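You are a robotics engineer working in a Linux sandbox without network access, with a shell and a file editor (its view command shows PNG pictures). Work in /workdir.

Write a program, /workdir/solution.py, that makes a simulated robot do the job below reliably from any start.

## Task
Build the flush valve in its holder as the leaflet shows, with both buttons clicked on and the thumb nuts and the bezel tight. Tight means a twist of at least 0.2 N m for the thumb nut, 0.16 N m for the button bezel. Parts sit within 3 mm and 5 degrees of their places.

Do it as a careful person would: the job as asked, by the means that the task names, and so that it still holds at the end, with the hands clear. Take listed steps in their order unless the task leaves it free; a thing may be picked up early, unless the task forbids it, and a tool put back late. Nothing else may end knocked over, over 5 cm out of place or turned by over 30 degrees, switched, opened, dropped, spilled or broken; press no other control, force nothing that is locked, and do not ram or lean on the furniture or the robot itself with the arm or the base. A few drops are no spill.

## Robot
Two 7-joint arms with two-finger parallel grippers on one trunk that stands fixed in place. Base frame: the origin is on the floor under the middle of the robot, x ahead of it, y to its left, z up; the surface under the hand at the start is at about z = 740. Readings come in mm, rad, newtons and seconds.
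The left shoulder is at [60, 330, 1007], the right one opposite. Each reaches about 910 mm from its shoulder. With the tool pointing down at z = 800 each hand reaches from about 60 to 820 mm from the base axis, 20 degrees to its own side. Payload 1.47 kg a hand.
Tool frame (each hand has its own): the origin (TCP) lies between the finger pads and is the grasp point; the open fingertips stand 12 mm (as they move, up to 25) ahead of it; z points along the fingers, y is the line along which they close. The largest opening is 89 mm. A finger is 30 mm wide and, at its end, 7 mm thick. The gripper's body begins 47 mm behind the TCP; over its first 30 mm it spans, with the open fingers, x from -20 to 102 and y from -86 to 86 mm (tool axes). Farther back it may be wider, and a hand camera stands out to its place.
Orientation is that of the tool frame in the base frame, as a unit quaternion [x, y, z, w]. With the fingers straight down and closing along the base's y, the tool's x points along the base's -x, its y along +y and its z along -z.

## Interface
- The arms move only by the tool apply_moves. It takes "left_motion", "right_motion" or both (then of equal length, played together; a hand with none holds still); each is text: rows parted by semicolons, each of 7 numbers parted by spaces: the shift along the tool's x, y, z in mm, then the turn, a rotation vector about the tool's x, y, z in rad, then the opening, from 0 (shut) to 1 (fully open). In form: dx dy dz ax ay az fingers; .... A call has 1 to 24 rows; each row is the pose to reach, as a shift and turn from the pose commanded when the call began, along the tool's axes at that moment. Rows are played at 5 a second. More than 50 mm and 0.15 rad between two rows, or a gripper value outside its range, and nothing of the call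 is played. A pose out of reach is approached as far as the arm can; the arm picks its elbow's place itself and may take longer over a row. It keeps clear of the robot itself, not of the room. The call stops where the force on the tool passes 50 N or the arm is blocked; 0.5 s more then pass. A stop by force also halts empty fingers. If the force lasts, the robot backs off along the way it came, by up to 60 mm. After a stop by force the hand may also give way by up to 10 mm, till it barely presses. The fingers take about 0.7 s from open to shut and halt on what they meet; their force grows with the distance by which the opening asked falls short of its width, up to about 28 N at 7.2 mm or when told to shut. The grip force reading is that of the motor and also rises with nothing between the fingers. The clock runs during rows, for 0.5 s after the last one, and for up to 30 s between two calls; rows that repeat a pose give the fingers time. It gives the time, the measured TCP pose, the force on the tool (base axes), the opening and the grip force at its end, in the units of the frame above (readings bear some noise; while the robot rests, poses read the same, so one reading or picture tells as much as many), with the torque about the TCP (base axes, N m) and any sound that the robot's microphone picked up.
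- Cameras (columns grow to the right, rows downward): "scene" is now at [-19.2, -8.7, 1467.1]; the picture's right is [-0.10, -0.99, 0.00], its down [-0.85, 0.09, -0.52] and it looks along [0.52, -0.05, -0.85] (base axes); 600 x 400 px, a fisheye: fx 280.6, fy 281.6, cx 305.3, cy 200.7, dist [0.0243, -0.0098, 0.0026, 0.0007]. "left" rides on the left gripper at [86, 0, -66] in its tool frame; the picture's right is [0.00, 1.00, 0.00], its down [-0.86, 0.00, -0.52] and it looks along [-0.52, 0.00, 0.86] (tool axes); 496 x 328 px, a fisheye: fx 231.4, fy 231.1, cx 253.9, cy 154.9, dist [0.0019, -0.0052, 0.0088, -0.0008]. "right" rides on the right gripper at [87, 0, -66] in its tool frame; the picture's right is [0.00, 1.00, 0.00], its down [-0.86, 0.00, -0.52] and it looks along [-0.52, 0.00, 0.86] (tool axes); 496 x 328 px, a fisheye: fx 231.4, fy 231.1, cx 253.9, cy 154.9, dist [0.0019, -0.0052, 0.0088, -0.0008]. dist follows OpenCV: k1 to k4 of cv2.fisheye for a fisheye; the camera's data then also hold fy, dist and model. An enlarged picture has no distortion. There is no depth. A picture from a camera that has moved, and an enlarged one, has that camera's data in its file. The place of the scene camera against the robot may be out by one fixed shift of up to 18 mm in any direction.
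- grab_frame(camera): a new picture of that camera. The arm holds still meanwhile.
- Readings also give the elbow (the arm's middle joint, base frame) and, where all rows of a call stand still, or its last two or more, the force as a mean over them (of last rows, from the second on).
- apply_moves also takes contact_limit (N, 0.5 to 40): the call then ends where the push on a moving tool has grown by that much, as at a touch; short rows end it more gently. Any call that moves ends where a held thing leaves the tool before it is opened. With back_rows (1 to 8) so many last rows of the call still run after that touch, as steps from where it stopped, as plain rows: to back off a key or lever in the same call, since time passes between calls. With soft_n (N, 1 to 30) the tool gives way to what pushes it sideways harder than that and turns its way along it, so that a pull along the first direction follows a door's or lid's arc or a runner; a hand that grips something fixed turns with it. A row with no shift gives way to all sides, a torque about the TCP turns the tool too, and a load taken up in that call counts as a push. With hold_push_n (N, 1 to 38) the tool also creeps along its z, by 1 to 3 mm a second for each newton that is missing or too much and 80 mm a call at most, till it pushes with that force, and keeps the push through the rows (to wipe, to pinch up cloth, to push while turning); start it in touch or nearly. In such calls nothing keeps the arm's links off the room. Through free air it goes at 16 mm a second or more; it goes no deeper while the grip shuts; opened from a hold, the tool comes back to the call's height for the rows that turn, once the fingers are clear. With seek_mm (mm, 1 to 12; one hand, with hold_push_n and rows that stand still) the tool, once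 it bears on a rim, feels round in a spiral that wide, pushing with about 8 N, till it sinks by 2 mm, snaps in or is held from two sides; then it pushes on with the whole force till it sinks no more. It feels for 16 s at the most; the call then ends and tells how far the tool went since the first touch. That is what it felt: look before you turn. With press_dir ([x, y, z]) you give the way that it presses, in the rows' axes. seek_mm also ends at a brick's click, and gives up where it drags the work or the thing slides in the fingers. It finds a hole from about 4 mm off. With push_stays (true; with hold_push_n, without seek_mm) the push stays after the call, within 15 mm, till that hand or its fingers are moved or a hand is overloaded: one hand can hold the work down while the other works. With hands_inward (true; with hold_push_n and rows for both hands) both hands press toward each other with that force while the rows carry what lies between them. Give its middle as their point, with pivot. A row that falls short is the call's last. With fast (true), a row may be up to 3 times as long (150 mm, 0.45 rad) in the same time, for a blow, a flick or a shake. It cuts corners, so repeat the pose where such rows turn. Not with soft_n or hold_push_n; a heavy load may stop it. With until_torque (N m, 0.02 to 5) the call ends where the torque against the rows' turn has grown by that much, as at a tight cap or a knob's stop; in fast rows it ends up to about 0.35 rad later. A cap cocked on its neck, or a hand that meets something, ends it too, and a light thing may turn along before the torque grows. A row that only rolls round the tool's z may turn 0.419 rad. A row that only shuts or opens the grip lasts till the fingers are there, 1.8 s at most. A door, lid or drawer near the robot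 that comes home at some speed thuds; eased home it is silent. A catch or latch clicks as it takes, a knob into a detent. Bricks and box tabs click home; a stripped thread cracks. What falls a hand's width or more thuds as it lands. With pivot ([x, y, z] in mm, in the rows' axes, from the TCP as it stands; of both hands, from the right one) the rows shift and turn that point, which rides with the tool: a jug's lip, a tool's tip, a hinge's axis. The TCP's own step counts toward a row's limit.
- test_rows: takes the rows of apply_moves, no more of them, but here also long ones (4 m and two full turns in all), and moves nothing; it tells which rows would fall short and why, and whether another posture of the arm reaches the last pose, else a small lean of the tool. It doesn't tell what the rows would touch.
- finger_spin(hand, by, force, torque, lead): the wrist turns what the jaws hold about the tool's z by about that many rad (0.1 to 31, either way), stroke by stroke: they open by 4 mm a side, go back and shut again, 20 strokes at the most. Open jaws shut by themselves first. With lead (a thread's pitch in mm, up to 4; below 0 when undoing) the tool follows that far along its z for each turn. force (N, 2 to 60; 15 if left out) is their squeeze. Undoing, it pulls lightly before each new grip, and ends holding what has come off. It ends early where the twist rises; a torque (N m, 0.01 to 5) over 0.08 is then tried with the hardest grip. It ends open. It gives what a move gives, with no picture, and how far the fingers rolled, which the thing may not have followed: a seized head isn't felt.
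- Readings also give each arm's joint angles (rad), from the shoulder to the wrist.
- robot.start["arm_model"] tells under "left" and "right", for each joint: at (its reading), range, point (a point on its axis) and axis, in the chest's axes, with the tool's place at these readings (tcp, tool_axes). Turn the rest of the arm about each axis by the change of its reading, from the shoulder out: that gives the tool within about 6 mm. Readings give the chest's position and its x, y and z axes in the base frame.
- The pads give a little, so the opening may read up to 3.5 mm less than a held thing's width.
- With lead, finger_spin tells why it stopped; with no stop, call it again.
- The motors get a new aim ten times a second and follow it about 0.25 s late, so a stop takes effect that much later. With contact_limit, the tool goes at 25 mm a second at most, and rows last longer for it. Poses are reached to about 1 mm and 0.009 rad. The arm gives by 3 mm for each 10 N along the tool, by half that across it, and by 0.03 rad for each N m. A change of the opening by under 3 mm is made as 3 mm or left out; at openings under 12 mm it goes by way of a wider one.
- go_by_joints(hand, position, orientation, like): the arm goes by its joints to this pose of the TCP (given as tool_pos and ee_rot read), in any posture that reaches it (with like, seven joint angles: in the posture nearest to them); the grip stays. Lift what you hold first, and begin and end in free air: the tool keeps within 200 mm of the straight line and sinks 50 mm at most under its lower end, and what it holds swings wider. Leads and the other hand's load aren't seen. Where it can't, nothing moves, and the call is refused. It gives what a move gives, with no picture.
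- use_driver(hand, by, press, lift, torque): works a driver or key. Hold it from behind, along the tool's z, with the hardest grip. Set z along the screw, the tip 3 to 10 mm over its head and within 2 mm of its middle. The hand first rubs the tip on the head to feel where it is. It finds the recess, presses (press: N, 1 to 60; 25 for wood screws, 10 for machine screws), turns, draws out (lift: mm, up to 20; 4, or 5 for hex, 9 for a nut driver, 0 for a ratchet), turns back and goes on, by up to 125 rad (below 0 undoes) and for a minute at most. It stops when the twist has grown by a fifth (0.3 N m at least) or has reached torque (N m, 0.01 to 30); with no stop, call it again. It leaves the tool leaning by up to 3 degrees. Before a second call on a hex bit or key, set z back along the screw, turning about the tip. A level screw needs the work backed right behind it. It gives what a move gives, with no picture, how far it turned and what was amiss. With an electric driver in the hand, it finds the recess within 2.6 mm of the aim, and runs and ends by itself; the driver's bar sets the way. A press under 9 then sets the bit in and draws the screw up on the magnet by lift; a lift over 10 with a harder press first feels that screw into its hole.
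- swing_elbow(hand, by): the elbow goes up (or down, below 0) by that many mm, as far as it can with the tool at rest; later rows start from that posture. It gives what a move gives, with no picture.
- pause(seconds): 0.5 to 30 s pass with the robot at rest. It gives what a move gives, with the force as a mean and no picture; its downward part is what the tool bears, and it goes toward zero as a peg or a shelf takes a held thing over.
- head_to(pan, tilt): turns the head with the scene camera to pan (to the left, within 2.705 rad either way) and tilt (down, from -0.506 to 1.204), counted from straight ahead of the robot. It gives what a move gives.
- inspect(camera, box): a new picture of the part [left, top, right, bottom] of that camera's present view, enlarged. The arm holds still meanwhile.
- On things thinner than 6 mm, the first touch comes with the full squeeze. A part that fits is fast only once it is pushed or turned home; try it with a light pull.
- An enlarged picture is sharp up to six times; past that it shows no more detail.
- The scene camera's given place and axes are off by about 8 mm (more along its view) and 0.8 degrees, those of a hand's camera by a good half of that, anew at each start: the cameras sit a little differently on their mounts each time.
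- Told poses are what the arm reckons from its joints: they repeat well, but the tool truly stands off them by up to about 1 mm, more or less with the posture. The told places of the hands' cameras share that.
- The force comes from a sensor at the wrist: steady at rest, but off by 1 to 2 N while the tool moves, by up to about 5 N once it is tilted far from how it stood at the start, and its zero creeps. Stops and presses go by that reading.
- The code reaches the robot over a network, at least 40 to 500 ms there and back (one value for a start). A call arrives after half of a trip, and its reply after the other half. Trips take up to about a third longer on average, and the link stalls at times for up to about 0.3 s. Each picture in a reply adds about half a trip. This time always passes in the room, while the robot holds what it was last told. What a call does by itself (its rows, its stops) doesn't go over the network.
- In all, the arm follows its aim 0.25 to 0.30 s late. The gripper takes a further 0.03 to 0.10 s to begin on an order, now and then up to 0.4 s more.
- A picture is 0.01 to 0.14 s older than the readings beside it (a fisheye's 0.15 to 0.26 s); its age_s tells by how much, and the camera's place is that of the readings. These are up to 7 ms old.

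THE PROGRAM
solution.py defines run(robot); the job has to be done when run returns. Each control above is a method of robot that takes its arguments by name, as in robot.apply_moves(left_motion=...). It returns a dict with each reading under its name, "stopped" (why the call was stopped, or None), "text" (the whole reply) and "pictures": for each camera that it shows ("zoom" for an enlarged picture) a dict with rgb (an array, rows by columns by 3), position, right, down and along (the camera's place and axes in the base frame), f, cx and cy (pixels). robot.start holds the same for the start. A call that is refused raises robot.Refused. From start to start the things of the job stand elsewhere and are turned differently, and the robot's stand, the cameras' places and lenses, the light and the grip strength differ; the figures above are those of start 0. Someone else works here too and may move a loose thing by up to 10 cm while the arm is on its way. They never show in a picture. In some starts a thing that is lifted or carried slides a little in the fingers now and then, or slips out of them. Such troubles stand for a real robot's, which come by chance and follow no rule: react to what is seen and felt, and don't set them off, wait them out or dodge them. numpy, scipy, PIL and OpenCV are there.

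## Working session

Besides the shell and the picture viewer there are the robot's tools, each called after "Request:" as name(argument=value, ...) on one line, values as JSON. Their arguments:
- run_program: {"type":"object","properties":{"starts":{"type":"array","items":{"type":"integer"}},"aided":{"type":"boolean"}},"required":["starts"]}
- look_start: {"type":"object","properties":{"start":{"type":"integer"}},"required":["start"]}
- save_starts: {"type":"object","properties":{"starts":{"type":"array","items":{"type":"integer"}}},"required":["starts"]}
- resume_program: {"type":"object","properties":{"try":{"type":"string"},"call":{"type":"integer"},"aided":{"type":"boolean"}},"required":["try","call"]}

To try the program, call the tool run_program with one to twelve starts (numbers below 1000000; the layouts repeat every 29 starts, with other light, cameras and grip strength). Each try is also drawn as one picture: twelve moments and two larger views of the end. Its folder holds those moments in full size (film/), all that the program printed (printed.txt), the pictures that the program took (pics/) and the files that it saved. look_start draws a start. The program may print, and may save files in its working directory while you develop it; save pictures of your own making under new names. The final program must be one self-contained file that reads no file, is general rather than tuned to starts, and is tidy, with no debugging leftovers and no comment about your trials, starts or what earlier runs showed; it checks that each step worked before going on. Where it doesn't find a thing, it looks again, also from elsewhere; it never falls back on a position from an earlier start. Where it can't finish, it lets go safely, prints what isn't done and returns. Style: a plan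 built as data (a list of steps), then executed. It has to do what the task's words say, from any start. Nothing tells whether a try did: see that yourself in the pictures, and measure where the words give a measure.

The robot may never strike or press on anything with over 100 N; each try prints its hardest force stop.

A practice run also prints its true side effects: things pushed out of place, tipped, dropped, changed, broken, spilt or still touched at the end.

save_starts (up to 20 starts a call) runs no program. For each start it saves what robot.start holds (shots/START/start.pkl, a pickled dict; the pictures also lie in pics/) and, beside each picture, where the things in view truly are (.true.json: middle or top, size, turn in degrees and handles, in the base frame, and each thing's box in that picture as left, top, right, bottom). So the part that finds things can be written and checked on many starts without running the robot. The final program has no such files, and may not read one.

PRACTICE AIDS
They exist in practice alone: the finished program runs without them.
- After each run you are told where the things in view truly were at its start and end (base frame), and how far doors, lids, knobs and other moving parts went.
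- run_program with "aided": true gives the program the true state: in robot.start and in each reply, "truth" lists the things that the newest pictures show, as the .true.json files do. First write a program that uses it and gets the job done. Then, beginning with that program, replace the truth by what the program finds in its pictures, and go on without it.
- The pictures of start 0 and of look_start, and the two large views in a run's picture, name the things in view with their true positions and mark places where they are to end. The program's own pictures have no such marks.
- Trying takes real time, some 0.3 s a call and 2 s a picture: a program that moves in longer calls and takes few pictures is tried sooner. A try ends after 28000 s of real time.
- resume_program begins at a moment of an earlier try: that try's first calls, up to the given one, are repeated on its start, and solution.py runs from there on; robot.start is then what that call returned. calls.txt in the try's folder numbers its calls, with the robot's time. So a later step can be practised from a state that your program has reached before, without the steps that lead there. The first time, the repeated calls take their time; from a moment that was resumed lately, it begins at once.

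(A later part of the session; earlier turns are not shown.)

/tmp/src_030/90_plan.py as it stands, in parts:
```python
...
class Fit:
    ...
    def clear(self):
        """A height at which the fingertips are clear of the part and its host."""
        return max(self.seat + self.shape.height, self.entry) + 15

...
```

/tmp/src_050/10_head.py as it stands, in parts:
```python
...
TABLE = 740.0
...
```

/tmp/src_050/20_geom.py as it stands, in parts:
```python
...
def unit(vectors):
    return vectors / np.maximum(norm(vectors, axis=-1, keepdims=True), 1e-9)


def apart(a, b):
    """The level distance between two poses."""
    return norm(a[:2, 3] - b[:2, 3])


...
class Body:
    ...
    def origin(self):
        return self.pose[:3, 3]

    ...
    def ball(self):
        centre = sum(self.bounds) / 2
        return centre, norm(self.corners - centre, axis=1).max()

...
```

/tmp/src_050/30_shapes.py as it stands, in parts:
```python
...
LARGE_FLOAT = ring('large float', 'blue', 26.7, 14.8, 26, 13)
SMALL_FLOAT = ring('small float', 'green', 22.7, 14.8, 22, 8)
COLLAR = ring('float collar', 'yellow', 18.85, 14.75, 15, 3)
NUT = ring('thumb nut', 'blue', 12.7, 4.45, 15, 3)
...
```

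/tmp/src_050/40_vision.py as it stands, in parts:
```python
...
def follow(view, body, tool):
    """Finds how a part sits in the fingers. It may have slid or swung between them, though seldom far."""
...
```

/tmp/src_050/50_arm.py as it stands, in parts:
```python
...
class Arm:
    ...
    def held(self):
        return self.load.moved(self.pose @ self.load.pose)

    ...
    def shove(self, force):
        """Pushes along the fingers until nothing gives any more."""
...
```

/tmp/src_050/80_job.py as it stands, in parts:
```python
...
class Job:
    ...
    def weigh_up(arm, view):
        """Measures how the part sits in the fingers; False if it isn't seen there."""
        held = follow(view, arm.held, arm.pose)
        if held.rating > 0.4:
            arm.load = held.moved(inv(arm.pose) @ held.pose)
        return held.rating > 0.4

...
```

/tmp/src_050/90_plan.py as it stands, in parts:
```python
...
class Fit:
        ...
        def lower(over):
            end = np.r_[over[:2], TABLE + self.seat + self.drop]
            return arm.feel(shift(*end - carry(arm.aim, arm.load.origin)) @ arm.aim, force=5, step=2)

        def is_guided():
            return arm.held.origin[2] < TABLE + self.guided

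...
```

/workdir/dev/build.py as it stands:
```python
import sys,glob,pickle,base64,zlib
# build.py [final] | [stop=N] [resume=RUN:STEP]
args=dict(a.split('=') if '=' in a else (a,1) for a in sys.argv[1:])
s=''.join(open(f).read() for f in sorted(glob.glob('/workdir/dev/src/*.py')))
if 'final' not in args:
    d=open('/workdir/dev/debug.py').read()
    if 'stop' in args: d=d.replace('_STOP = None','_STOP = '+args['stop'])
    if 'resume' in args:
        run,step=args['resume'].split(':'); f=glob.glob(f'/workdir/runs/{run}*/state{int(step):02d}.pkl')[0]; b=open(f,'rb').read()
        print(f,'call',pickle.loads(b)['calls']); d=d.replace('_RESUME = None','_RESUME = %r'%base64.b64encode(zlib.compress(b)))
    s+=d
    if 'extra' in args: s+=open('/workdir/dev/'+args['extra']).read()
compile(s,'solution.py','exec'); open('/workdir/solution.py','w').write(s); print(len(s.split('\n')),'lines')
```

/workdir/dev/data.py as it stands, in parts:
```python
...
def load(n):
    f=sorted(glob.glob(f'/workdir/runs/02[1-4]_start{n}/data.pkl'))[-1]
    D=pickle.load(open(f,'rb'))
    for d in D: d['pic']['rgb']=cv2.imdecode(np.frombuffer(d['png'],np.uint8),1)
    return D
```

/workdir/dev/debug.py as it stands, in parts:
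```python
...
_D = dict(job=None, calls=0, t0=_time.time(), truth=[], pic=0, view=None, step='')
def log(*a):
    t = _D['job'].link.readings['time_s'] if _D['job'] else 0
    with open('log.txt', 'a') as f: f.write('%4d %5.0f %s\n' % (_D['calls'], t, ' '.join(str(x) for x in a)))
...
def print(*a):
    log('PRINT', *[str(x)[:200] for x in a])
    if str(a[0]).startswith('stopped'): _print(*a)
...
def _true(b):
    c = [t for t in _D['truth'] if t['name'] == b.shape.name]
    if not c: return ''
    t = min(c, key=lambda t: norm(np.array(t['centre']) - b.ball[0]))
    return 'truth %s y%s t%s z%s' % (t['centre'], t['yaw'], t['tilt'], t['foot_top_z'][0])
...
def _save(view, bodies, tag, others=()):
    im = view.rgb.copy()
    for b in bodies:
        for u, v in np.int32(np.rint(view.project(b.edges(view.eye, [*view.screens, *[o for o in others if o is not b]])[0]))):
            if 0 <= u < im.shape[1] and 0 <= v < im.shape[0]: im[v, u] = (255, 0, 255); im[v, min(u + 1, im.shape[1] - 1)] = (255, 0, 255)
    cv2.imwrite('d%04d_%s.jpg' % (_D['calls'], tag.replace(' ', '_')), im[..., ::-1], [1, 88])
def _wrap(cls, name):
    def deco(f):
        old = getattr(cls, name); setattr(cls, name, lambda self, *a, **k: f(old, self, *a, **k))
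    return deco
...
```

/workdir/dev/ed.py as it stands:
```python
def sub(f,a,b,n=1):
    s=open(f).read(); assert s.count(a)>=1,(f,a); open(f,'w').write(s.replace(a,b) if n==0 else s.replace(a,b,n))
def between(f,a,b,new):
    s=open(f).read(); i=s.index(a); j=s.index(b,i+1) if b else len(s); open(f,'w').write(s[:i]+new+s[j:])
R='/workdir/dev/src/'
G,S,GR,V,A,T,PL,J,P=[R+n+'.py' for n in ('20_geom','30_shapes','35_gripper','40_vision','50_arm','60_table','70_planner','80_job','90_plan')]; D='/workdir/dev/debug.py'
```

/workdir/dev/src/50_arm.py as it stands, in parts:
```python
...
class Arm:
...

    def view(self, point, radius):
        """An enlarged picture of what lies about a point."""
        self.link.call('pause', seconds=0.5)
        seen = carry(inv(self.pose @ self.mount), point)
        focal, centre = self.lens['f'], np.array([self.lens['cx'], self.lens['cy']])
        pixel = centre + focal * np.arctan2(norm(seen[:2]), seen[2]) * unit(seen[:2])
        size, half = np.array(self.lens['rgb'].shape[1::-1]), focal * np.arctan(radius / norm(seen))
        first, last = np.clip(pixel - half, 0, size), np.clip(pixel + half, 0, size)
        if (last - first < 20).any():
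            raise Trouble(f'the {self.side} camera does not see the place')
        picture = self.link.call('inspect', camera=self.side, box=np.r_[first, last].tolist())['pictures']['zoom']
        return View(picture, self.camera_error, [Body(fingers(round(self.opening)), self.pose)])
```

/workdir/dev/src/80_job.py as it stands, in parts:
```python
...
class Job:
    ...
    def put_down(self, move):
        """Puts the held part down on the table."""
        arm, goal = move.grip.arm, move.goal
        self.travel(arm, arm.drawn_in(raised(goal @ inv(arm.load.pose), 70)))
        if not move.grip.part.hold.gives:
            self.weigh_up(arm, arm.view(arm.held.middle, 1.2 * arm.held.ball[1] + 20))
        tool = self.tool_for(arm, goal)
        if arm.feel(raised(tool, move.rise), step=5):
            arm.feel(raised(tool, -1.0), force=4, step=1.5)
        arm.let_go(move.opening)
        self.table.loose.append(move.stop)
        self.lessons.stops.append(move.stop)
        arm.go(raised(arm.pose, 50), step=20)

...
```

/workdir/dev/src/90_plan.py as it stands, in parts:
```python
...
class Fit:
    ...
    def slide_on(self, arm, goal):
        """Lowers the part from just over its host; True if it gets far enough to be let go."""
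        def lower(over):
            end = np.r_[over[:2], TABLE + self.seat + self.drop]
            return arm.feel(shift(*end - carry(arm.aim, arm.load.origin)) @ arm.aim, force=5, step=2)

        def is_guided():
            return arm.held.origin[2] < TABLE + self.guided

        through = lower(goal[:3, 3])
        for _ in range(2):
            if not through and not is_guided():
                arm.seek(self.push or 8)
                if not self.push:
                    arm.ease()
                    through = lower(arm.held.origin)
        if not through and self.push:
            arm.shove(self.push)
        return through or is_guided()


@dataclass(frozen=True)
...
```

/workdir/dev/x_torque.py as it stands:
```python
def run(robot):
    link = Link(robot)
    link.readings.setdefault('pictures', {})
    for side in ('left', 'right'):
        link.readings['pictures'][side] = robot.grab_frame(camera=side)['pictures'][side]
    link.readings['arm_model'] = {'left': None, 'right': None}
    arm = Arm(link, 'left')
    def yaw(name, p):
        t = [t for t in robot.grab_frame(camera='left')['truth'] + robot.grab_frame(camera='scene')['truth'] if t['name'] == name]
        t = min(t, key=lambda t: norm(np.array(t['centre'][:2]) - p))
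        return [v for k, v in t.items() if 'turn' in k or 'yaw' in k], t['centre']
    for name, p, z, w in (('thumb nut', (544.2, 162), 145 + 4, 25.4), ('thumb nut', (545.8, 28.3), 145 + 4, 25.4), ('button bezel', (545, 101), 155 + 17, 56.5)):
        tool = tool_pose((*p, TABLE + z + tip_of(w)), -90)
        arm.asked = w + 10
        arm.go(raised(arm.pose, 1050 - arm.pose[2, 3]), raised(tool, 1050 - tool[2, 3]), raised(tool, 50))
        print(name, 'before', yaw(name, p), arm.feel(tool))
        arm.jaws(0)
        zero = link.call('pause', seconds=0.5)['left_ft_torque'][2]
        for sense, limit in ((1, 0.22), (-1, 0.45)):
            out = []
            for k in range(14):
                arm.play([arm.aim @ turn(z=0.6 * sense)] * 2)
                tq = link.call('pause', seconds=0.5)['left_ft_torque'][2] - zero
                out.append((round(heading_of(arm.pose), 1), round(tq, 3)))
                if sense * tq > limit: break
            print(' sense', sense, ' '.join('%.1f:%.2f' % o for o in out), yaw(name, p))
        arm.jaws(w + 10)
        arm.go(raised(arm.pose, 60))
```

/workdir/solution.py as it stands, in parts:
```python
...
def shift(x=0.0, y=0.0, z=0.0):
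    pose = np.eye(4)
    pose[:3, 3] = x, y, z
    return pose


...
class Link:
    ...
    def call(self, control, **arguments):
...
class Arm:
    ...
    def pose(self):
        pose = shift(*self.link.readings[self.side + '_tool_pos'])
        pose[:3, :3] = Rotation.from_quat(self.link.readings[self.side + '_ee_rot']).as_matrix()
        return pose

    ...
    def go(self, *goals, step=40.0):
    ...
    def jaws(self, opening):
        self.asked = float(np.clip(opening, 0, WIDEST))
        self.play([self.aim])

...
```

Request:
resume_program(try="050_start24", call=711, aided=true)

```text
start 24: the program ran to its end; ended at 1630 s after 186 calls; force stops 0; side effects: none; picture: runs/051_start24/film.png
truly, at the start (base frame, mm): valve seal middle [665.0, 74.0, 748.0], turned -10.0 degrees; overflow tube middle [558.0, 482.0, 789.0], turned -72.0 degrees; large float middle [599.0, 302.0, 753.0], turned -4.0 degrees; float collar middle [703.0, 461.0, 747.0], turned 169.0 degrees; small float middle [507.0, 267.0, 751.0], turned 180.0 degrees; float collar middle [418.0, 394.0, 747.0], turned 126.0 degrees; column spacer middle [408.0, -10.0, 790.0], turned -142.0 degrees; push rod middle [515.0, -166.0, 763.0], turned -90.0 degrees; column spacer middle [597.0, -167.0, 790.0], turned -78.0 degrees; push rod middle [515.0, -214.0, 763.0], turned -90.0 degrees; valve bridge middle [426.0, 155.0, 755.0], turned -91.0 degrees; thumb nut middle [362.0, 217.0, 747.0], turned -147.0 degrees; thumb nut middle [730.0, 67.0, 747.0], turned -117.0 degrees; small flush button middle [395.0, -64.0, 749.0], turned 110.0 degrees; large flush button middle [414.0, -246.0, 752.0], turned 8.0 degrees; button bezel middle [727.0, -30.0, 756.0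], turned 117.0 degrees
truly, at the end (base frame, mm): valve seal middle [544.0, 100.0, 790.0], turned -11.0 degrees; overflow tube middle [545.0, 100.0, 835.0], turned -114.0 degrees; large float middle [544.0, 101.0, 805.0], turned -32.0 degrees; small float middle [544.0, 101.0, 844.0], turned 166.0 degrees; float collar middle [544.0, 101.0, 826.0], turned 98.0 degrees; column spacer middle [544.0, 162.0, 826.0], turned -109.0 degrees; column spacer middle [546.0, 28.0, 826.0], turned -62.0 degrees; valve bridge middle [545.0, 95.0, 891.0], turned -89.0 degrees; thumb nut middle [544.0, 162.0, 892.0], turned -168.0 degrees; thumb nut middle [546.0, 28.0, 892.0], turned -138.0 degrees; small flush button middle [545.0, 113.0, 919.0], turned -88.0 degrees; large flush button middle [545.0, 91.0, 919.0], turned -90.0 degrees; button bezel middle [545.0, 100.0, 912.0], turned 108.0 degrees; valve base middle [545.0, 95.0, 822.0], turned -89.0 degrees
thumb nut before ([-174.0], [544.0, 162.0, 892.0]) True
 sense 1 269.4:0.05 268.9:-0.03 268.6:0.12 268.1:0.15 267.2:0.12 266.8:0.12 266.0:0.08 265.4:0.11 264.9:0.09 264.1:0.07 263.5:0.08 263.1:0.12 262.5:0.14 262.1:0.13 ([-175.0], [544.0, 162.0, 893.0])
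 sense -1 262.1:0.10 262.5:-0.01 263.2:0.02 263.7:-0.28 264.1:-0.27 264.6:-0.28 265.2:-0.32 265.7:-0.29 266.4:-0.31 267.0:-0.22 267.6:-0.33 268.3:-0.21 268.9:-0.20 269.6:-0.14 ([-168.0], [544.0, 161.0, 892.0])
thumb nut before ([-143.0], [546.0, 27.0, 892.0]) True
 sense 1 269.5:0.10 269.0:0.12 268.2:0.18 268.1:0.18 267.1:0.15 266.8:0.16 265.9:0.14 265.4:0.15 264.5:0.12 264.2:0.13 263.4:0.13 263.0:0.14 262.3:0.17 262.0:0.17 ([-145.0], [546.0, 28.0, 893.0])
 sense -1 262.1:0.11 262.5:-0.07 263.0:-0.09 263.2:-0.27 263.8:-0.37 264.4:-0.21 265.1:-0.28 265.7:-0.25 266.2:-0.29 266.8:-0.23 267.6:-0.31 268.2:-0.23 268.9:-0.18 269.5:-0.22 ([-139.0], [546.0, 28.0, 892.0])
button bezel before ([103.0], [545.0, 101.0, 912.0]) True
 sense 1 269.4:0.10 268.9:0.12 268.4:0.21 267.8:0.31 ([101.0], [545.0, 100.0, 912.0])
 sense -1 267.9:0.05 268.4:-0.07 269.1:-0.05 269.6:-0.11 269.6:-0.24 -89.6:-0.29 -89.0:-0.27 -88.3:-0.29 -87.7:-0.29 -87.2:-0.25 -86.7:-0.28 -85.9:-0.28 -85.4:-0.29 -84.9:-0.29 ([108.0], [545.0, 100.0, 912.0])
```

```bash
cd /workdir && python - <<'EOF'
s=open('dev/x_torque.py').read()
i=s.index("        arm.jaws(0)"); j=s.index("        arm.jaws(w + 10)")
s=s[:i]+'''        for tq in (0.16, 0.2, 0.24, 0.28, 0.32, 0.36, 0.42, 0.5, 0.6, 0.7):
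            arm.go(shift(*tool[:3, 3] - arm.pose[:3, 3]) @ arm.pose)
            r = link.call('finger_spin', hand='left', by=1.5, lead=1.25 if w < 30 else 2, torque=tq)
            arm.aim, arm.asked = arm.pose, arm.opening
            print('  ', tq, yaw(name, p), (r['stopped'] or '')[:110], link.sounds); link.sounds.clear()
'''+s[j:]
open('dev/x_torque2.py','w').write(s)
EOF
cat /tmp/solution_050.py dev/x_torque2.py > solution.py
```

```text
(no output)
```

Request:
resume_program(try="050_start24", call=711, aided=true)

```text
start 24: the program ran to its end; ended at 1894 s after 140 calls; force stops 0; side effects: none; picture: runs/052_start24/film.png
truly, at the start (base frame, mm): valve seal middle [665.0, 74.0, 748.0], turned -10.0 degrees; overflow tube middle [558.0, 482.0, 789.0], turned -72.0 degrees; large float middle [599.0, 302.0, 753.0], turned -4.0 degrees; float collar middle [703.0, 461.0, 747.0], turned 169.0 degrees; small float middle [507.0, 267.0, 751.0], turned 180.0 degrees; float collar middle [418.0, 394.0, 747.0], turned 126.0 degrees; column spacer middle [408.0, -10.0, 790.0], turned -142.0 degrees; push rod middle [515.0, -166.0, 763.0], turned -90.0 degrees; column spacer middle [597.0, -167.0, 790.0], turned -78.0 degrees; push rod middle [515.0, -214.0, 763.0], turned -90.0 degrees; valve bridge middle [426.0, 155.0, 755.0], turned -91.0 degrees; thumb nut middle [362.0, 217.0, 747.0], turned -147.0 degrees; thumb nut middle [730.0, 67.0, 747.0], turned -117.0 degrees; small flush button middle [395.0, -64.0, 749.0], turned 110.0 degrees; large flush button middle [414.0, -246.0, 752.0], turned 8.0 degrees; button bezel middle [727.0, -30.0, 756.0], turned 117.0 degrees
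truly, at the end (base frame, mm): valve seal middle [544.0, 101.0, 790.0], turned -11.0 degrees; overflow tube middle [544.0, 101.0, 835.0], turned -114.0 degrees; large float middle [544.0, 101.0, 805.0], turned -30.0 degrees; float collar middle [545.0, 101.0, 863.0], turned 94.0 degrees; small float middle [544.0, 101.0, 844.0], turned 168.0 degrees; float collar middle [544.0, 102.0, 826.0], turned 100.0 degrees; column spacer middle [544.0, 163.0, 826.0], turned -109.0 degrees; column spacer middle [546.0, 29.0, 826.0], turned -62.0 degrees; valve bridge middle [545.0, 96.0, 891.0], turned -90.0 degrees; thumb nut middle [544.0, 163.0, 892.0], turned -176.0 degrees; thumb nut middle [546.0, 29.0, 892.0], turned -145.0 degrees; small flush button middle [545.0, 114.0, 919.0], turned -88.0 degrees; large flush button middle [545.0, 92.0, 919.0], turned -90.0 degrees; button bezel middle [545.0, 101.0, 912.0], turned 104.0 degrees; valve base middle [545.0, 96.0, 822.0], turned -89.0 degrees
0]) the twist at the wrist rose to the torque asked for []
   0.24 ([-175.0], [545.0, 161.0, 892.0]) the twist at the wrist rose to the torque asked for []
   0.28 ([-174.0], [544.0, 161.0, 892.0]) the twist at the wrist rose to the torque asked for []
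   0.32 ([-172.0], [544.0, 161.0, 892.0]) the twist at the wrist rose to the torque asked for []
   0.36 ([-175.0], [545.0, 161.0, 893.0]) the twist at the wrist rose to the torque asked for []
   0.42 ([-176.0], [545.0, 161.0, 892.0])  []
   0.5 ([-177.0], [546.0, 161.0, 892.0])  []
   0.6 ([-176.0], [544.0, 162.0, 892.0])  []
   0.7 ([-177.0], [546.0, 161.0, 892.0])  []
thumb nut before ([-145.0], [544.0, 27.0, 892.0]) True
   0.16 ([-140.0], [546.0, 28.0, 892.0]) the twist at the wrist rose to the torque asked for []
   0.2 ([-143.0], [545.0, 28.0, 892.0]) the twist at the wrist rose to the torque asked for []
   0.24 ([-144.0], [545.0, 29.0, 892.0]) the twist at the wrist rose to the torque asked for []
   0.28 ([-144.0], [545.0, 28.0, 892.0]) the twist at the wrist rose to the torque asked for []
   0.32 ([-144.0], [546.0, 28.0, 892.0]) the twist at the wrist rose to the torque asked for []
   0.36 ([-144.0], [545.0, 28.0, 892.0]) the twist at the wrist rose to the torque asked for []
   0.42 ([-144.0], [545.0, 28.0, 892.0]) the twist at the wrist rose to the torque asked for []
   0.5 ([-146.0], [544.0, 28.0, 892.0])  []
   0.6 ([-146.0], [544.0, 29.0, 892.0])  []
   0.7 ([-147.0], [544.0, 27.0, 892.0])  []
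button bezel before ([102.0], [545.0, 100.0, 912.0]) True
   0.16 ([102.0], [544.0, 100.0, 912.0]) the twist at the wrist rose to the torque asked for []
   0.2 ([102.0], [544.0, 100.0, 912.0]) the twist at the wrist rose to the torque asked for []
   0.24 ([103.0], [545.0, 100.0, 912.0]) the twist at the wrist rose to the torque asked for []
   0.28 ([104.0], [545.0, 100.0, 912.0]) the twist at the wrist rose to the torque asked for []
   0.32 ([104.0], [544.0, 100.0, 912.0]) the twist at the wrist rose to the torque asked for []
   0.36 ([103.0], [545.0, 100.0, 912.0]) the twist at the wrist rose to the torque asked for []
   0.42 ([103.0], [544.0, 100.0, 912.0]) the twist at the wrist rose to the torque asked for []
   0.5 ([103.0], [545.0, 100.0, 912.0]) the twist at the wrist rose to the torque asked for []
   0.6 ([104.0], [545.0, 100.0, 912.0]) the twist at the wrist rose to the torque asked for []
   0.7 ([104.0], [545.0, 101.0, 912.0]) the twist at the wrist rose to the torque asked for []
```

```bash
cd /workdir && cp /tmp/solution_050.py solution.py && awk '$2>380 && $2<462' runs/050_start22/calls.txt | xargs; python - <<'EOF'
import glob,json,numpy as np
z=sorted(glob.glob('/workdir/runs/050_start22/pics/*_zoom.json'),key=lambda f:int(f.split('/')[-1].split('_')[0]))
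for k in range(49,56):
    j=json.load(open(z[k])); print(k,z[k].split('/')[-1],np.round(j['position']),np.round(j['along'],2))
EOF
grep -h -E "seek" runs/04[2-8]*/log.txt | wc -l;  python dev/sm.py 042 043 044 045 046 047 048 | grep -E "^(4|5|6|7)@" | grep -E "seek|not on its seat|does not go" | cut -c1-200 | head -30
```

```text
261 381.4 s apply_moves 262 382.7 s apply_moves 263 383.9 s apply_moves 264 385.4 s apply_moves 265 388.4 s apply_moves 266 389.4 s pause 267 389.5 s inspect 268 391.2 s apply_moves 269 392.0 s apply_moves 270 393.1 s pause 271 393.2 s inspect 272 394.9 s apply_moves 273 395.7 s apply_moves 274 397.2 s apply_moves 275 414.4 s apply_moves 276 418.2 s apply_moves 277 419.8 s apply_moves 278 420.8 s apply_moves 279 421.8 s apply_moves 280 422.9 s pause 281 422.9 s inspect 282 423.2 s test_rows 283 424.1 s apply_moves 284 428.1 s apply_moves 285 429.2 s go_by_joints 286 430.4 s go_by_joints 287 430.4 s test_rows 288 431.7 s apply_moves 289 435.4 s apply_moves 290 436.4 s pause 291 436.5 s inspect 292 436.8 s test_rows 293 437.6 s apply_moves 294 440.6 s apply_moves 295 441.7 s pause 296 441.8 s inspect 297 445.0 s apply_moves 298 445.8 s apply_moves 299 447.9 s apply_moves 300 451.4 s apply_moves 301 454.5 s apply_moves 302 456.0 s apply_moves 303 457.0 s apply_moves 304 457.9 s apply_moves 305 458.9 s pause 306 459.0 s inspect 307 459.3 s test_rows
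49 295_zoom.json [708. 339. 856.] [-0.28  0.   -0.96]
50 304_zoom.json [ 699.  -82. 1034.] [-0.24  0.14 -0.96]
51 308_zoom.json [ 697.  -81. 1007.] [-0.23  0.12 -0.96]
52 319_zoom.json [ 698.  -83. 1018.] [-0.24  0.12 -0.96]
53 330_zoom.json [719.  -6. 991.] [-0.44 -0.26 -0.86]
54 335_zoom.json [ 717. -100. 1023.] [-0.43  0.29 -0.85]
55 345_zoom.json [ 714.   -4. 1000.] [-0.44 -0.32 -0.84]
142Traceback (most recent call last):
  File "/workdir/dev/sm.py", line 5, in <module>
    for l in open(d+'log.txt'):
             ~~~~^^^^^^^^^^^^^
FileNotFoundError: [Errno 2] No such file or directory: '/workdir/runs/042_start1/log.txt'
```

```bash
cd /workdir && grep -n -E "weigh_up|slide_on|follow" dev/debug.py; cat > /tmp/e.py <<'EOF'
exec(open('/workdir/dev/ed.py').read())
sub(A,'''    def view(self, point, radius):''','''    def view_load(self):
        return self.view(self.held.middle, 1.2 * self.held.ball[1] + 20)

    def view(self, point, radius):''')
sub(J,"self.weigh_up(arm, arm.view(arm.held.middle, 1.2 * arm.held.ball[1] + 20))","self.weigh_up(arm, arm.view_load())")
sub(P,'''        through = lower(goal[:3, 3])
''','''        def is_cocked():
            seen = follow(arm.view_load(), arm.held, arm.pose)
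            return seen.rating > 0.5 and seen.pose[2, 2] < np.cos(np.radians(9))

        through = lower(goal[:3, 3])
''')
sub(P,'''            arm.shove(self.push)
        return through or is_guided()
''','''            arm.shove(self.push)
            return is_guided()
        return through or is_guided() and not is_cocked()
''')
EOF
python /tmp/e.py; sed -n '1,/^_RESUME/p' dev/debug.py | grep -n -A8 -E "def (_weigh|_slide|wrap)" | head -50
```

```text
94:_weigh_up = Job.weigh_up
96:    before = arm.held; ok = _weigh_up(arm, v); r = arm.held; r.rating = v.support(r); _save(v, [r], 'held')
99:Job.weigh_up = staticmethod(_w)
111:@_wrap(Fit, 'slide_on')
```

```bash
cd /workdir && sed -n '90,122p' dev/debug.py; cat dev/sm.py | head -40
```

```text
def _(old, s, v):
    before, d = list(s.loose), s.doubt; old(s, v)
    if s.loose != before: log('PRINT buttons swapped %.2f' % s.doubt)
    elif d != s.doubt: log('  doubt %.2f' % s.doubt)
_weigh_up = Job.weigh_up
def _w(arm, v):
    before = arm.held; ok = _weigh_up(arm, v); r = arm.held; r.rating = v.support(r); _save(v, [r], 'held')
    d = np.r_[arm.pose[:3, :3].T @ (r.middle - before.middle), arm.pose[:3, :3].T @ untwist(r.pose @ inv(before.pose))[3:]]
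    log('  held', _bd(r), 'd', d, _true(r)); return ok
Job.weigh_up = staticmethod(_w)
@_wrap(Job, 'sight')
def _(old, s, v, host, point, held):
    r = old(s, v, host, point, held); b = Body(host.shape, r @ host.place); o = [*s.table.things(s.table.built[host]), held]
    _save(v, [b, held], 'sight', o); log('  sight', host.shape.name, carry(r, carry(inv(s.table.frame), point)) - point, 'yaw %.1f sup %.2f' % (attitude(r)[0], v.support(b, o))); return r
@_wrap(Job, 'check_seat')
def _(old, s, step, arm=None):
    r = old(s, step, arm); b = s.table.built.get(step) or step.body(s.table.frame); _save(_D['view'], [b], 'seat', s.table.things())
    log('  seat', None if r is None else round(r, 1), _bd(b), _true(b)); return r
@_wrap(Job, 'push_down')
def _(old, s, *a):
    r = old(s, *a); log('PRINT felt:', None if r is None else round(r, 1)); return r
@_wrap(Fit, 'slide_on')
def _(old, s, arm, goal, *a, **k):
    e = arm.held.origin - goal[:3, 3]; r = old(s, arm, goal, *a, **k)
    log('  slide', r, 'err', e, 'bottom', arm.held.origin, 'F', arm.link.readings[arm.side + '_contact_force']); return r
_SHAPES = {v.name: v for v in list(globals().values()) if isinstance(v, Shape) and v is not HOLDER}
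def _state():
    j = _D['job']; t = j.table; plan = [FOOTING] + make_plan(); P = lambda b: (b.shape.name, b.pose, b.rating)
    return dict(block=t.block and t.block.pose, built=[(plan.index(k), b.pose) for k, b in t.built.items()], loose=[P(b) for b in t.loose],
                clutter=[c.shape.prisms[0].polygon for c in t.clutter], open=None if t.open is None else (np.packbits(t.open), t.open.shape), needed={k.name: v for k, v in t.needed.items()},
                head=j.head_error, model={a.side: a.model for a in j.arms}, index=_D.get('index'),
                arms=[dict(mount=a.mount, camera_error=a.camera_error, asked=a.asked, gripped=a.gripped, load=a.load and P(a.load), lens=dict(a.lens, rgb=a.lens['rgb'].shape)) for a in j.arms])
def _table(S):
import sys,glob,re
# compact story of runs: one line per step
for d in sorted(sum((glob.glob(f'/workdir/runs/{a}*/') for a in sys.argv[1:]),[])):
    print('==',d.split('/')[-2]); line=''
    for l in open(d+'log.txt'):
        t=l[11:].strip(); n=l[:4].strip()
        if t.startswith('STEP'): print(line) if line else 0; line='%s@%s:'%(t.split()[1],n)
        elif t.startswith('choose'): last=t
        elif t.startswith('slide'): line+=' ok' if 'True' in t else ' STUCK(%s)'%n
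        elif t.startswith('TAKE'): line+=' '+t[5:]
        elif 'seek_mm' in t: line+=' seek'
        elif t.startswith('seat'): line+=' s'+t.split()[1]+'/'+re.search(r' r([-\d.]+)',t).group(1)[1:]
        elif t.startswith('held'):
            r=float(re.search(r' r([-\d.]+)',t).group(1)); dd=[abs(float(x)) for x in re.search(r' d \[(.*?)\]',t).group(1).split()]
            if r<0.65 or max(dd)>3: line+=' held(%s r%.2f d%.0f)'%(n,r,max(dd))
        elif t.startswith('finger_spin'): line+=' spin'+('!' if 'torque asked' in t else '')
        elif 'heard' in t: line+=' '+re.search(r"heard[^']*",t).group(0)[7:30]
        elif t.startswith('DROP'): line+=' DROP(%s %s)'%(n,t[5:])
        elif t.startswith('SEARCH'): line+=' SEARCH(%s)'%n
        elif t.startswith('REFUSED'): line+=' REFUSED(%s)'%n
        elif t.startswith('PRINT') and not t.startswith(('PRINT done','PRINT not done')): line+=' [%s %s]'%(n,t.split(': ')[-1][:60])
        elif t.startswith('Traceback'): line+=' CRASH'
        elif t.startswith('END'): line+=' '+t
    print(line)
```

```bash
cd /workdir && cat > /tmp/e.py <<'EOF'
exec(open('/workdir/dev/ed.py').read())
sub(D,"@_wrap(Fit, 'slide_on')","""@_wrap(Arm, 'view_load')
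def _(old, s):
    v = old(s); b = follow(v, s.held, s.pose); _save(v, [b], 'load')
    if b.origin[2] > TABLE + 30 and apart(b.pose, _D['job'].table.frame) < 80: log('PRINT load r%.2f t%.0f z%.1f' % (b.rating, np.degrees(np.arccos(b.pose[2, 2])), b.origin[2] - TABLE), _true(b)[-12:])
    return v
@_wrap(Fit, 'slide_on')""")
EOF
python /tmp/e.py; cat > dev/x_miss.py <<'EOF'

_missed = set(); _rng = np.random.default_rng(int(_time.time()))
@_wrap(Fit, 'slide_on')
def _(old, s, arm, goal):
    if s not in _missed and s.shape in (LARGE_FLOAT, SMALL_FLOAT, COLLAR, NUT):
        _missed.add(s); off = shift(*unit(arm.pose[:2, 0]) * _rng.choice([-2.2, 2.2]))
        log('PRINT miss', off[:2, 3]); arm.go(off @ arm.aim); goal = off @ goal
    return old(s, arm, goal)
EOF
python dev/build.py stop=8 extra=x_miss.py
```

```text
2500 lines
```

Request:
run_program(starts=[22,20,25,49], aided=true)

```text
start 22: the program ran to its end; ended at 428 s after 303 calls; force stops 0; side effects: none; picture: runs/053_start22/film.png
truly, at the start (base frame, mm): valve seal middle [495.0, 168.0, 748.0], turned -28.0 degrees; overflow tube middle [683.0, 203.0, 789.0], turned 5.0 degrees; large float middle [519.0, 283.0, 753.0], turned 48.0 degrees; float collar middle [706.0, 104.0, 747.0], turned 6.0 degrees; small float middle [808.0, 61.0, 751.0], turned -52.0 degrees; float collar middle [646.0, 339.0, 747.0], turned -119.0 degrees; column spacer middle [672.0, -203.0, 790.0], turned 97.0 degrees; push rod middle [615.0, -316.0, 763.0], turned -90.0 degrees; column spacer middle [724.0, -65.0, 790.0], turned -126.0 degrees; push rod middle [615.0, -364.0, 763.0], turned -90.0 degrees; valve bridge middle [527.0, -107.0, 755.0], turned 101.0 degrees; thumb nut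 middle [562.0, -274.0, 747.0], turned -161.0 degrees; thumb nut middle [568.0, 11.0, 747.0], turned -90.0 degrees; small flush button middle [497.0, 89.0, 749.0], turned 144.0 degrees; large flush button middle [927.0, -300.0, 752.0], turned -48.0 degrees; button bezel middle [520.0, -388.0, 756.0], turned 15.0 degrees
truly, at the end (base frame, mm): valve seal middle [644.0, -51.0, 790.0], turned -42.0 degrees; overflow tube middle [643.0, -52.0, 835.0], turned -26.0 degrees; large float middle [643.0, -52.0, 805.0], turned 19.0 degrees; float collar middle [644.0, -52.0, 825.0], turned -11.0 degrees; small float middle [644.0, -52.0, 844.0], turned -52.0 degrees; float collar middle [643.0, -51.0, 862.0], turned -148.0 degrees; column spacer middle [672.0, -203.0, 790.0], turned 97.0 degrees; push rod middle [615.0, -316.0, 763.0], turned -90.0 degrees; column spacer middle [724.0, -65.0, 790.0], turned -126.0 degrees; push rod middle [615.0, -364.0, 763.0], turned -90.0 degrees; valve bridge middle [527.0, -107.0, 755.0], turned 101.0 degrees; thumb nut middle [562.0, -274.0, 747.0], turned -161.0 degrees; thumb nut middle [568.0, 11.0, 747.0], turned -90.0 degrees; small flush button middle [497.0, 89.0, 749.0], turned 144.0 degrees; large flush button middle [607.0, 132.0, 752.0], turned -49.0 degrees; button bezel middle [520.0, -388.0, 756.0], turned 15.0 degrees
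stopped: (dev stop)

start 20: the program ran to its end; ended at 483 s after 303 calls; force stops 0; side effects: none; picture: runs/053_start20/film.png
truly, at the start (base frame, mm): valve seal middle [699.0, 467.0, 748.0], turned -10.0 degrees; overflow tube middle [833.0, 194.0, 789.0], turned 52.0 degrees; large float middle [595.0, 424.0, 753.0], turned 43.0 degrees; float collar middle [548.0, 209.0, 747.0], turned 154.0 degrees; small float middle [861.0, 423.0, 751.0], turned -139.0 degrees; float collar middle [696.0, 293.0, 747.0], turned -163.0 degrees; column spacer middle [556.0, -134.0, 790.0], turned 121.0 degrees; push rod middle [665.0, -116.0, 763.0], turned -90.0 degrees; column spacer middle [727.0, -71.0, 790.0], turned -3.0 degrees; push rod middle [665.0, -164.0, 763.0], turned -90.0 degrees; valve bridge middle [554.0, -9.0, 755.0], turned 65.0 degrees; thumb nut middle [777.0, 71.0, 747.0], turned 173.0 degrees; thumb nut middle [751.0, -266.0, 747.0], turned -90.0 degrees; small flush button middle [551.0, -255.0, 749.0], turned 42.0 degrees; large flush button middle [763.0, -153.0, 752.0], turned -61.0 degrees; button bezel middle [632.0, -290.0, 756.0], turned -123.0 degrees
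truly, at the end (base frame, mm): valve seal middle [695.0, 150.0, 790.0], turned -38.0 degrees; overflow tube middle [695.0, 149.0, 835.0], turned 51.0 degrees; large float middle [695.0, 149.0, 805.0], turned 12.0 degrees; float collar middle [694.0, 149.0, 862.0], turned 151.0 degrees; small float middle [695.0, 149.0, 844.0], turned -153.0 degrees; float collar middle [695.0, 149.0, 825.0], turned -151.0 degrees; column spacer middle [556.0, -134.0, 790.0], turned 121.0 degrees; push rod middle [665.0, -116.0, 763.0], turned -90.0 degrees; column spacer middle [727.0, -71.0, 790.0], turned -3.0 degrees; push rod middle [665.0, -164.0, 763.0], turned -90.0 degrees; valve bridge middle [554.0, -9.0, 755.0], turned 65.0 degrees; thumb nut middle [510.0, 333.0, 747.0], turned -172.0 degrees; thumb nut middle [751.0, -266.0, 747.0], turned -90.0 degrees; small flush button middle [551.0, -255.0, 749.0], turned 42.0 degrees; large flush button middle [763.0, -153.0, 752.0], turned -61.0 degrees; button bezel middle [632.0, -290.0, 756.0], turned -123.0 degrees
stopped: (dev stop)

start 25: the program ran to its end; ended at 509 s after 320 calls; force stops 0; side effects: none; picture: runs/053_start25/film.png
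truly, at the start (base frame, mm): valve seal middle [521.0, 394.0, 748.0], turned -139.0 degrees; overflow tube middle [552.0, 290.0, 789.0], turned 147.0 degrees; large float middle [755.0, 290.0, 753.0], turned -123.0 degrees; float collar middle [759.0, 459.0, 747.0], turned -137.0 degrees; small float middle [814.0, 7.0, 751.0], turned 130.0 degrees; float collar middle [667.0, 253.0, 747.0], turned -27.0 degrees; column spacer middle [815.0, -190.0, 790.0], turned -72.0 degrees; column spacer middle [515.0, -102.0, 790.0], turned -35.0 degrees; valve bridge middle [499.0, 125.0, 755.0], turned -123.0 degrees; thumb nut middle [660.0, -314.0, 747.0], turned -131.0 degrees; thumb nut middle [620.0, -34.0, 747.0], turned 159.0 degrees; small flush button middle [684.0, -34.0, 749.0], turned -64.0 degrees; large flush button middle [577.0, -89.0, 752.0], turned 104.0 degrees; button bezel middle [752.0, -326.0, 756.0], turned -14.0 degrees; valve base middle [645.0, 95.0, 822.0], turned -90.0 degrees
truly, at the end (base frame, mm): valve seal middle [645.0, 99.0, 790.0], turned -169.0 degrees; overflow tube middle [646.0, 99.0, 835.0], turned 133.0 degrees; large float middle [645.0, 99.0, 805.0], turned -136.0 degrees; float collar middle [645.0, 99.0, 863.0], turned -168.0 degrees; small float middle [645.0, 98.0, 844.0], turned 160.0 degrees; float collar middle [646.0, 99.0, 826.0], turned -56.0 degrees; column spacer middle [815.0, -190.0, 790.0], turned -72.0 degrees; push rod middle [615.0, -166.0, 763.0], turned -90.0 degrees; column spacer middle [515.0, -102.0, 790.0], turned -35.0 degrees; push rod middle [615.0, -214.0, 763.0], turned -90.0 degrees; valve bridge middle [499.0, 125.0, 755.0], turned -123.0 degrees; thumb nut middle [660.0, -314.0, 747.0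], turned -131.0 degrees; thumb nut middle [620.0, -34.0, 747.0], turned 159.0 degrees; small flush button middle [509.0, -13.0, 749.0], turned -154.0 degrees; large flush button middle [577.0, -89.0, 752.0], turned 104.0 degrees; button bezel middle [752.0, -326.0, 756.0], turned -14.0 degrees
stopped: (dev stop)

start 49: the program ran to its end; ended at 463 s after 302 calls; force stops 0; side effects: none; picture: runs/053_start49/film.png
truly, at the start (base frame, mm): valve seal middle [699.0, 467.0, 748.0], turned -10.0 degrees; overflow tube middle [833.0, 194.0, 789.0], turned 52.0 degrees; large float middle [595.0, 424.0, 753.0], turned 43.0 degrees; float collar middle [548.0, 209.0, 747.0], turned 154.0 degrees; small float middle [861.0, 423.0, 751.0], turned -139.0 degrees; float collar middle [696.0, 293.0, 747.0], turned -163.0 degrees; column spacer middle [556.0, -134.0, 790.0], turned 121.0 degrees; push rod middle [665.0, -116.0, 763.0], turned -90.0 degrees; column spacer middle [727.0, -71.0, 790.0], turned -3.0 degrees; push rod middle [665.0, -164.0, 763.0], turned -90.0 degrees; valve bridge middle [554.0, -9.0, 755.0], turned 65.0 degrees; thumb nut middle [777.0, 71.0, 747.0], turned 173.0 degrees; thumb nut middle [751.0, -266.0, 747.0], turned -90.0 degrees; small flush button middle [551.0, -255.0, 749.0], turned 42.0 degrees; large flush button middle [763.0, -153.0, 752.0], turned -61.0 degrees; button bezel middle [632.0, -290.0, 756.0], turned -123.0 degrees
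truly, at the end (base frame, mm): valve seal middle [694.0, 149.0, 790.0], turned -39.0 degrees; overflow tube middle [693.0, 149.0, 835.0], turned 49.0 degrees; large float middle [693.0, 149.0, 805.0], turned 8.0 degrees; float collar middle [692.0, 150.0, 862.0], turned 153.0 degrees; small float middle [693.0, 150.0, 844.0], turned -162.0 degrees; float collar middle [693.0, 150.0, 825.0], turned 152.0 degrees; column spacer middle [556.0, -134.0, 790.0], turned 121.0 degrees; push rod middle [665.0, -116.0, 763.0], turned -90.0 degrees; column spacer middle [727.0, -71.0, 790.0], turned -3.0 degrees; push rod middle [665.0, -164.0, 763.0], turned -90.0 degrees; valve bridge middle [554.0, -9.0, 755.0], turned 65.0 degrees; thumb nut middle [509.0, 332.0, 747.0], turned -172.0 degrees; thumb nut middle [751.0, -266.0, 747.0], turned -90.0 degrees; small flush button middle [551.0, -255.0, 749.0], turned 42.0 degrees; large flush button middle [763.0, -153.0, 752.0], turned -61.0 degrees; button bezel middle [632.0, -290.0, 756.0], turned -123.0 degrees
stopped: (dev stop)
```

```bash
cd /workdir && python dev/sm.py 053 | grep -E "^(==|[4-7]@)" | cut -c1-220
```

```text
== 053_start20
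4@142: L0 [170 PRINT miss [ 1.9 -1.1]] ok s2.0/.91
5@178: L0 [206 PRINT miss [ 1.6 -1.6]] seek seek STUCK(214) ok s0.9/.88
6@226: L30 [254 PRINT miss [ 2.2 -0. ]] seek ok s1.4/.00
7@264: L0 [292 PRINT miss [ 2.1 -0.6]] seek ok s1.3/.75 [301 (dev stop)]
== 053_start22
4@143: L15 [171 PRINT miss [-1.1  1.9]] ok s2.2/.98
5@179: L0 [207 PRINT miss [ 1.9 -1.1]] seek [214 PRINT load r0.98 t10 z130.4 0 t11 z867.0] STUCK(214) held(217 r0.96 d11) ok s2.4/.91
6@226: L30 [255 PRINT miss [2.2 0. ]] seek ok s0.9/.88
7@265: L15 [293 PRINT miss [-1.9  1.1]] ok s1.5/.81 [299 (dev stop)]
== 053_start25
4@173: L0 [201 PRINT miss [-1.9  1.1]] ok s1.8/.95
5@209: L0 [237 PRINT miss [-1.9  1.1]] ok s2.1/.96
6@245: L30 [273 PRINT miss [-2.2  0. ]] ok s1.9/.90
7@281: L0 [309 PRINT miss [2.2 0. ]] seek ok s1.3/.85 [318 (dev stop)]
== 053_start49
4@141: L0 [169 PRINT miss [-1.9  1.1]] ok s1.2/.91
5@177: L0 [207 PRINT miss [1.9 1.1]] seek [214 PRINT load r0.97 t16 z135.5 0 t17 z868.0] STUCK(214) held(217 r0.94 d16) ok s1.9/.98
6@226: L30 [254 PRINT miss [ 2.2 -0. ]] seek [261 PRINT load r0.92 t6 z133.5 0 t12 z866.0] ok s2.2/.97
7@266: L0 [294 PRINT miss [-2.1  0.6]] ok s1.8/.67 [300 (dev stop)]
```

```bash
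cd /workdir && python dev/build.py
```

```text
2492 lines
```

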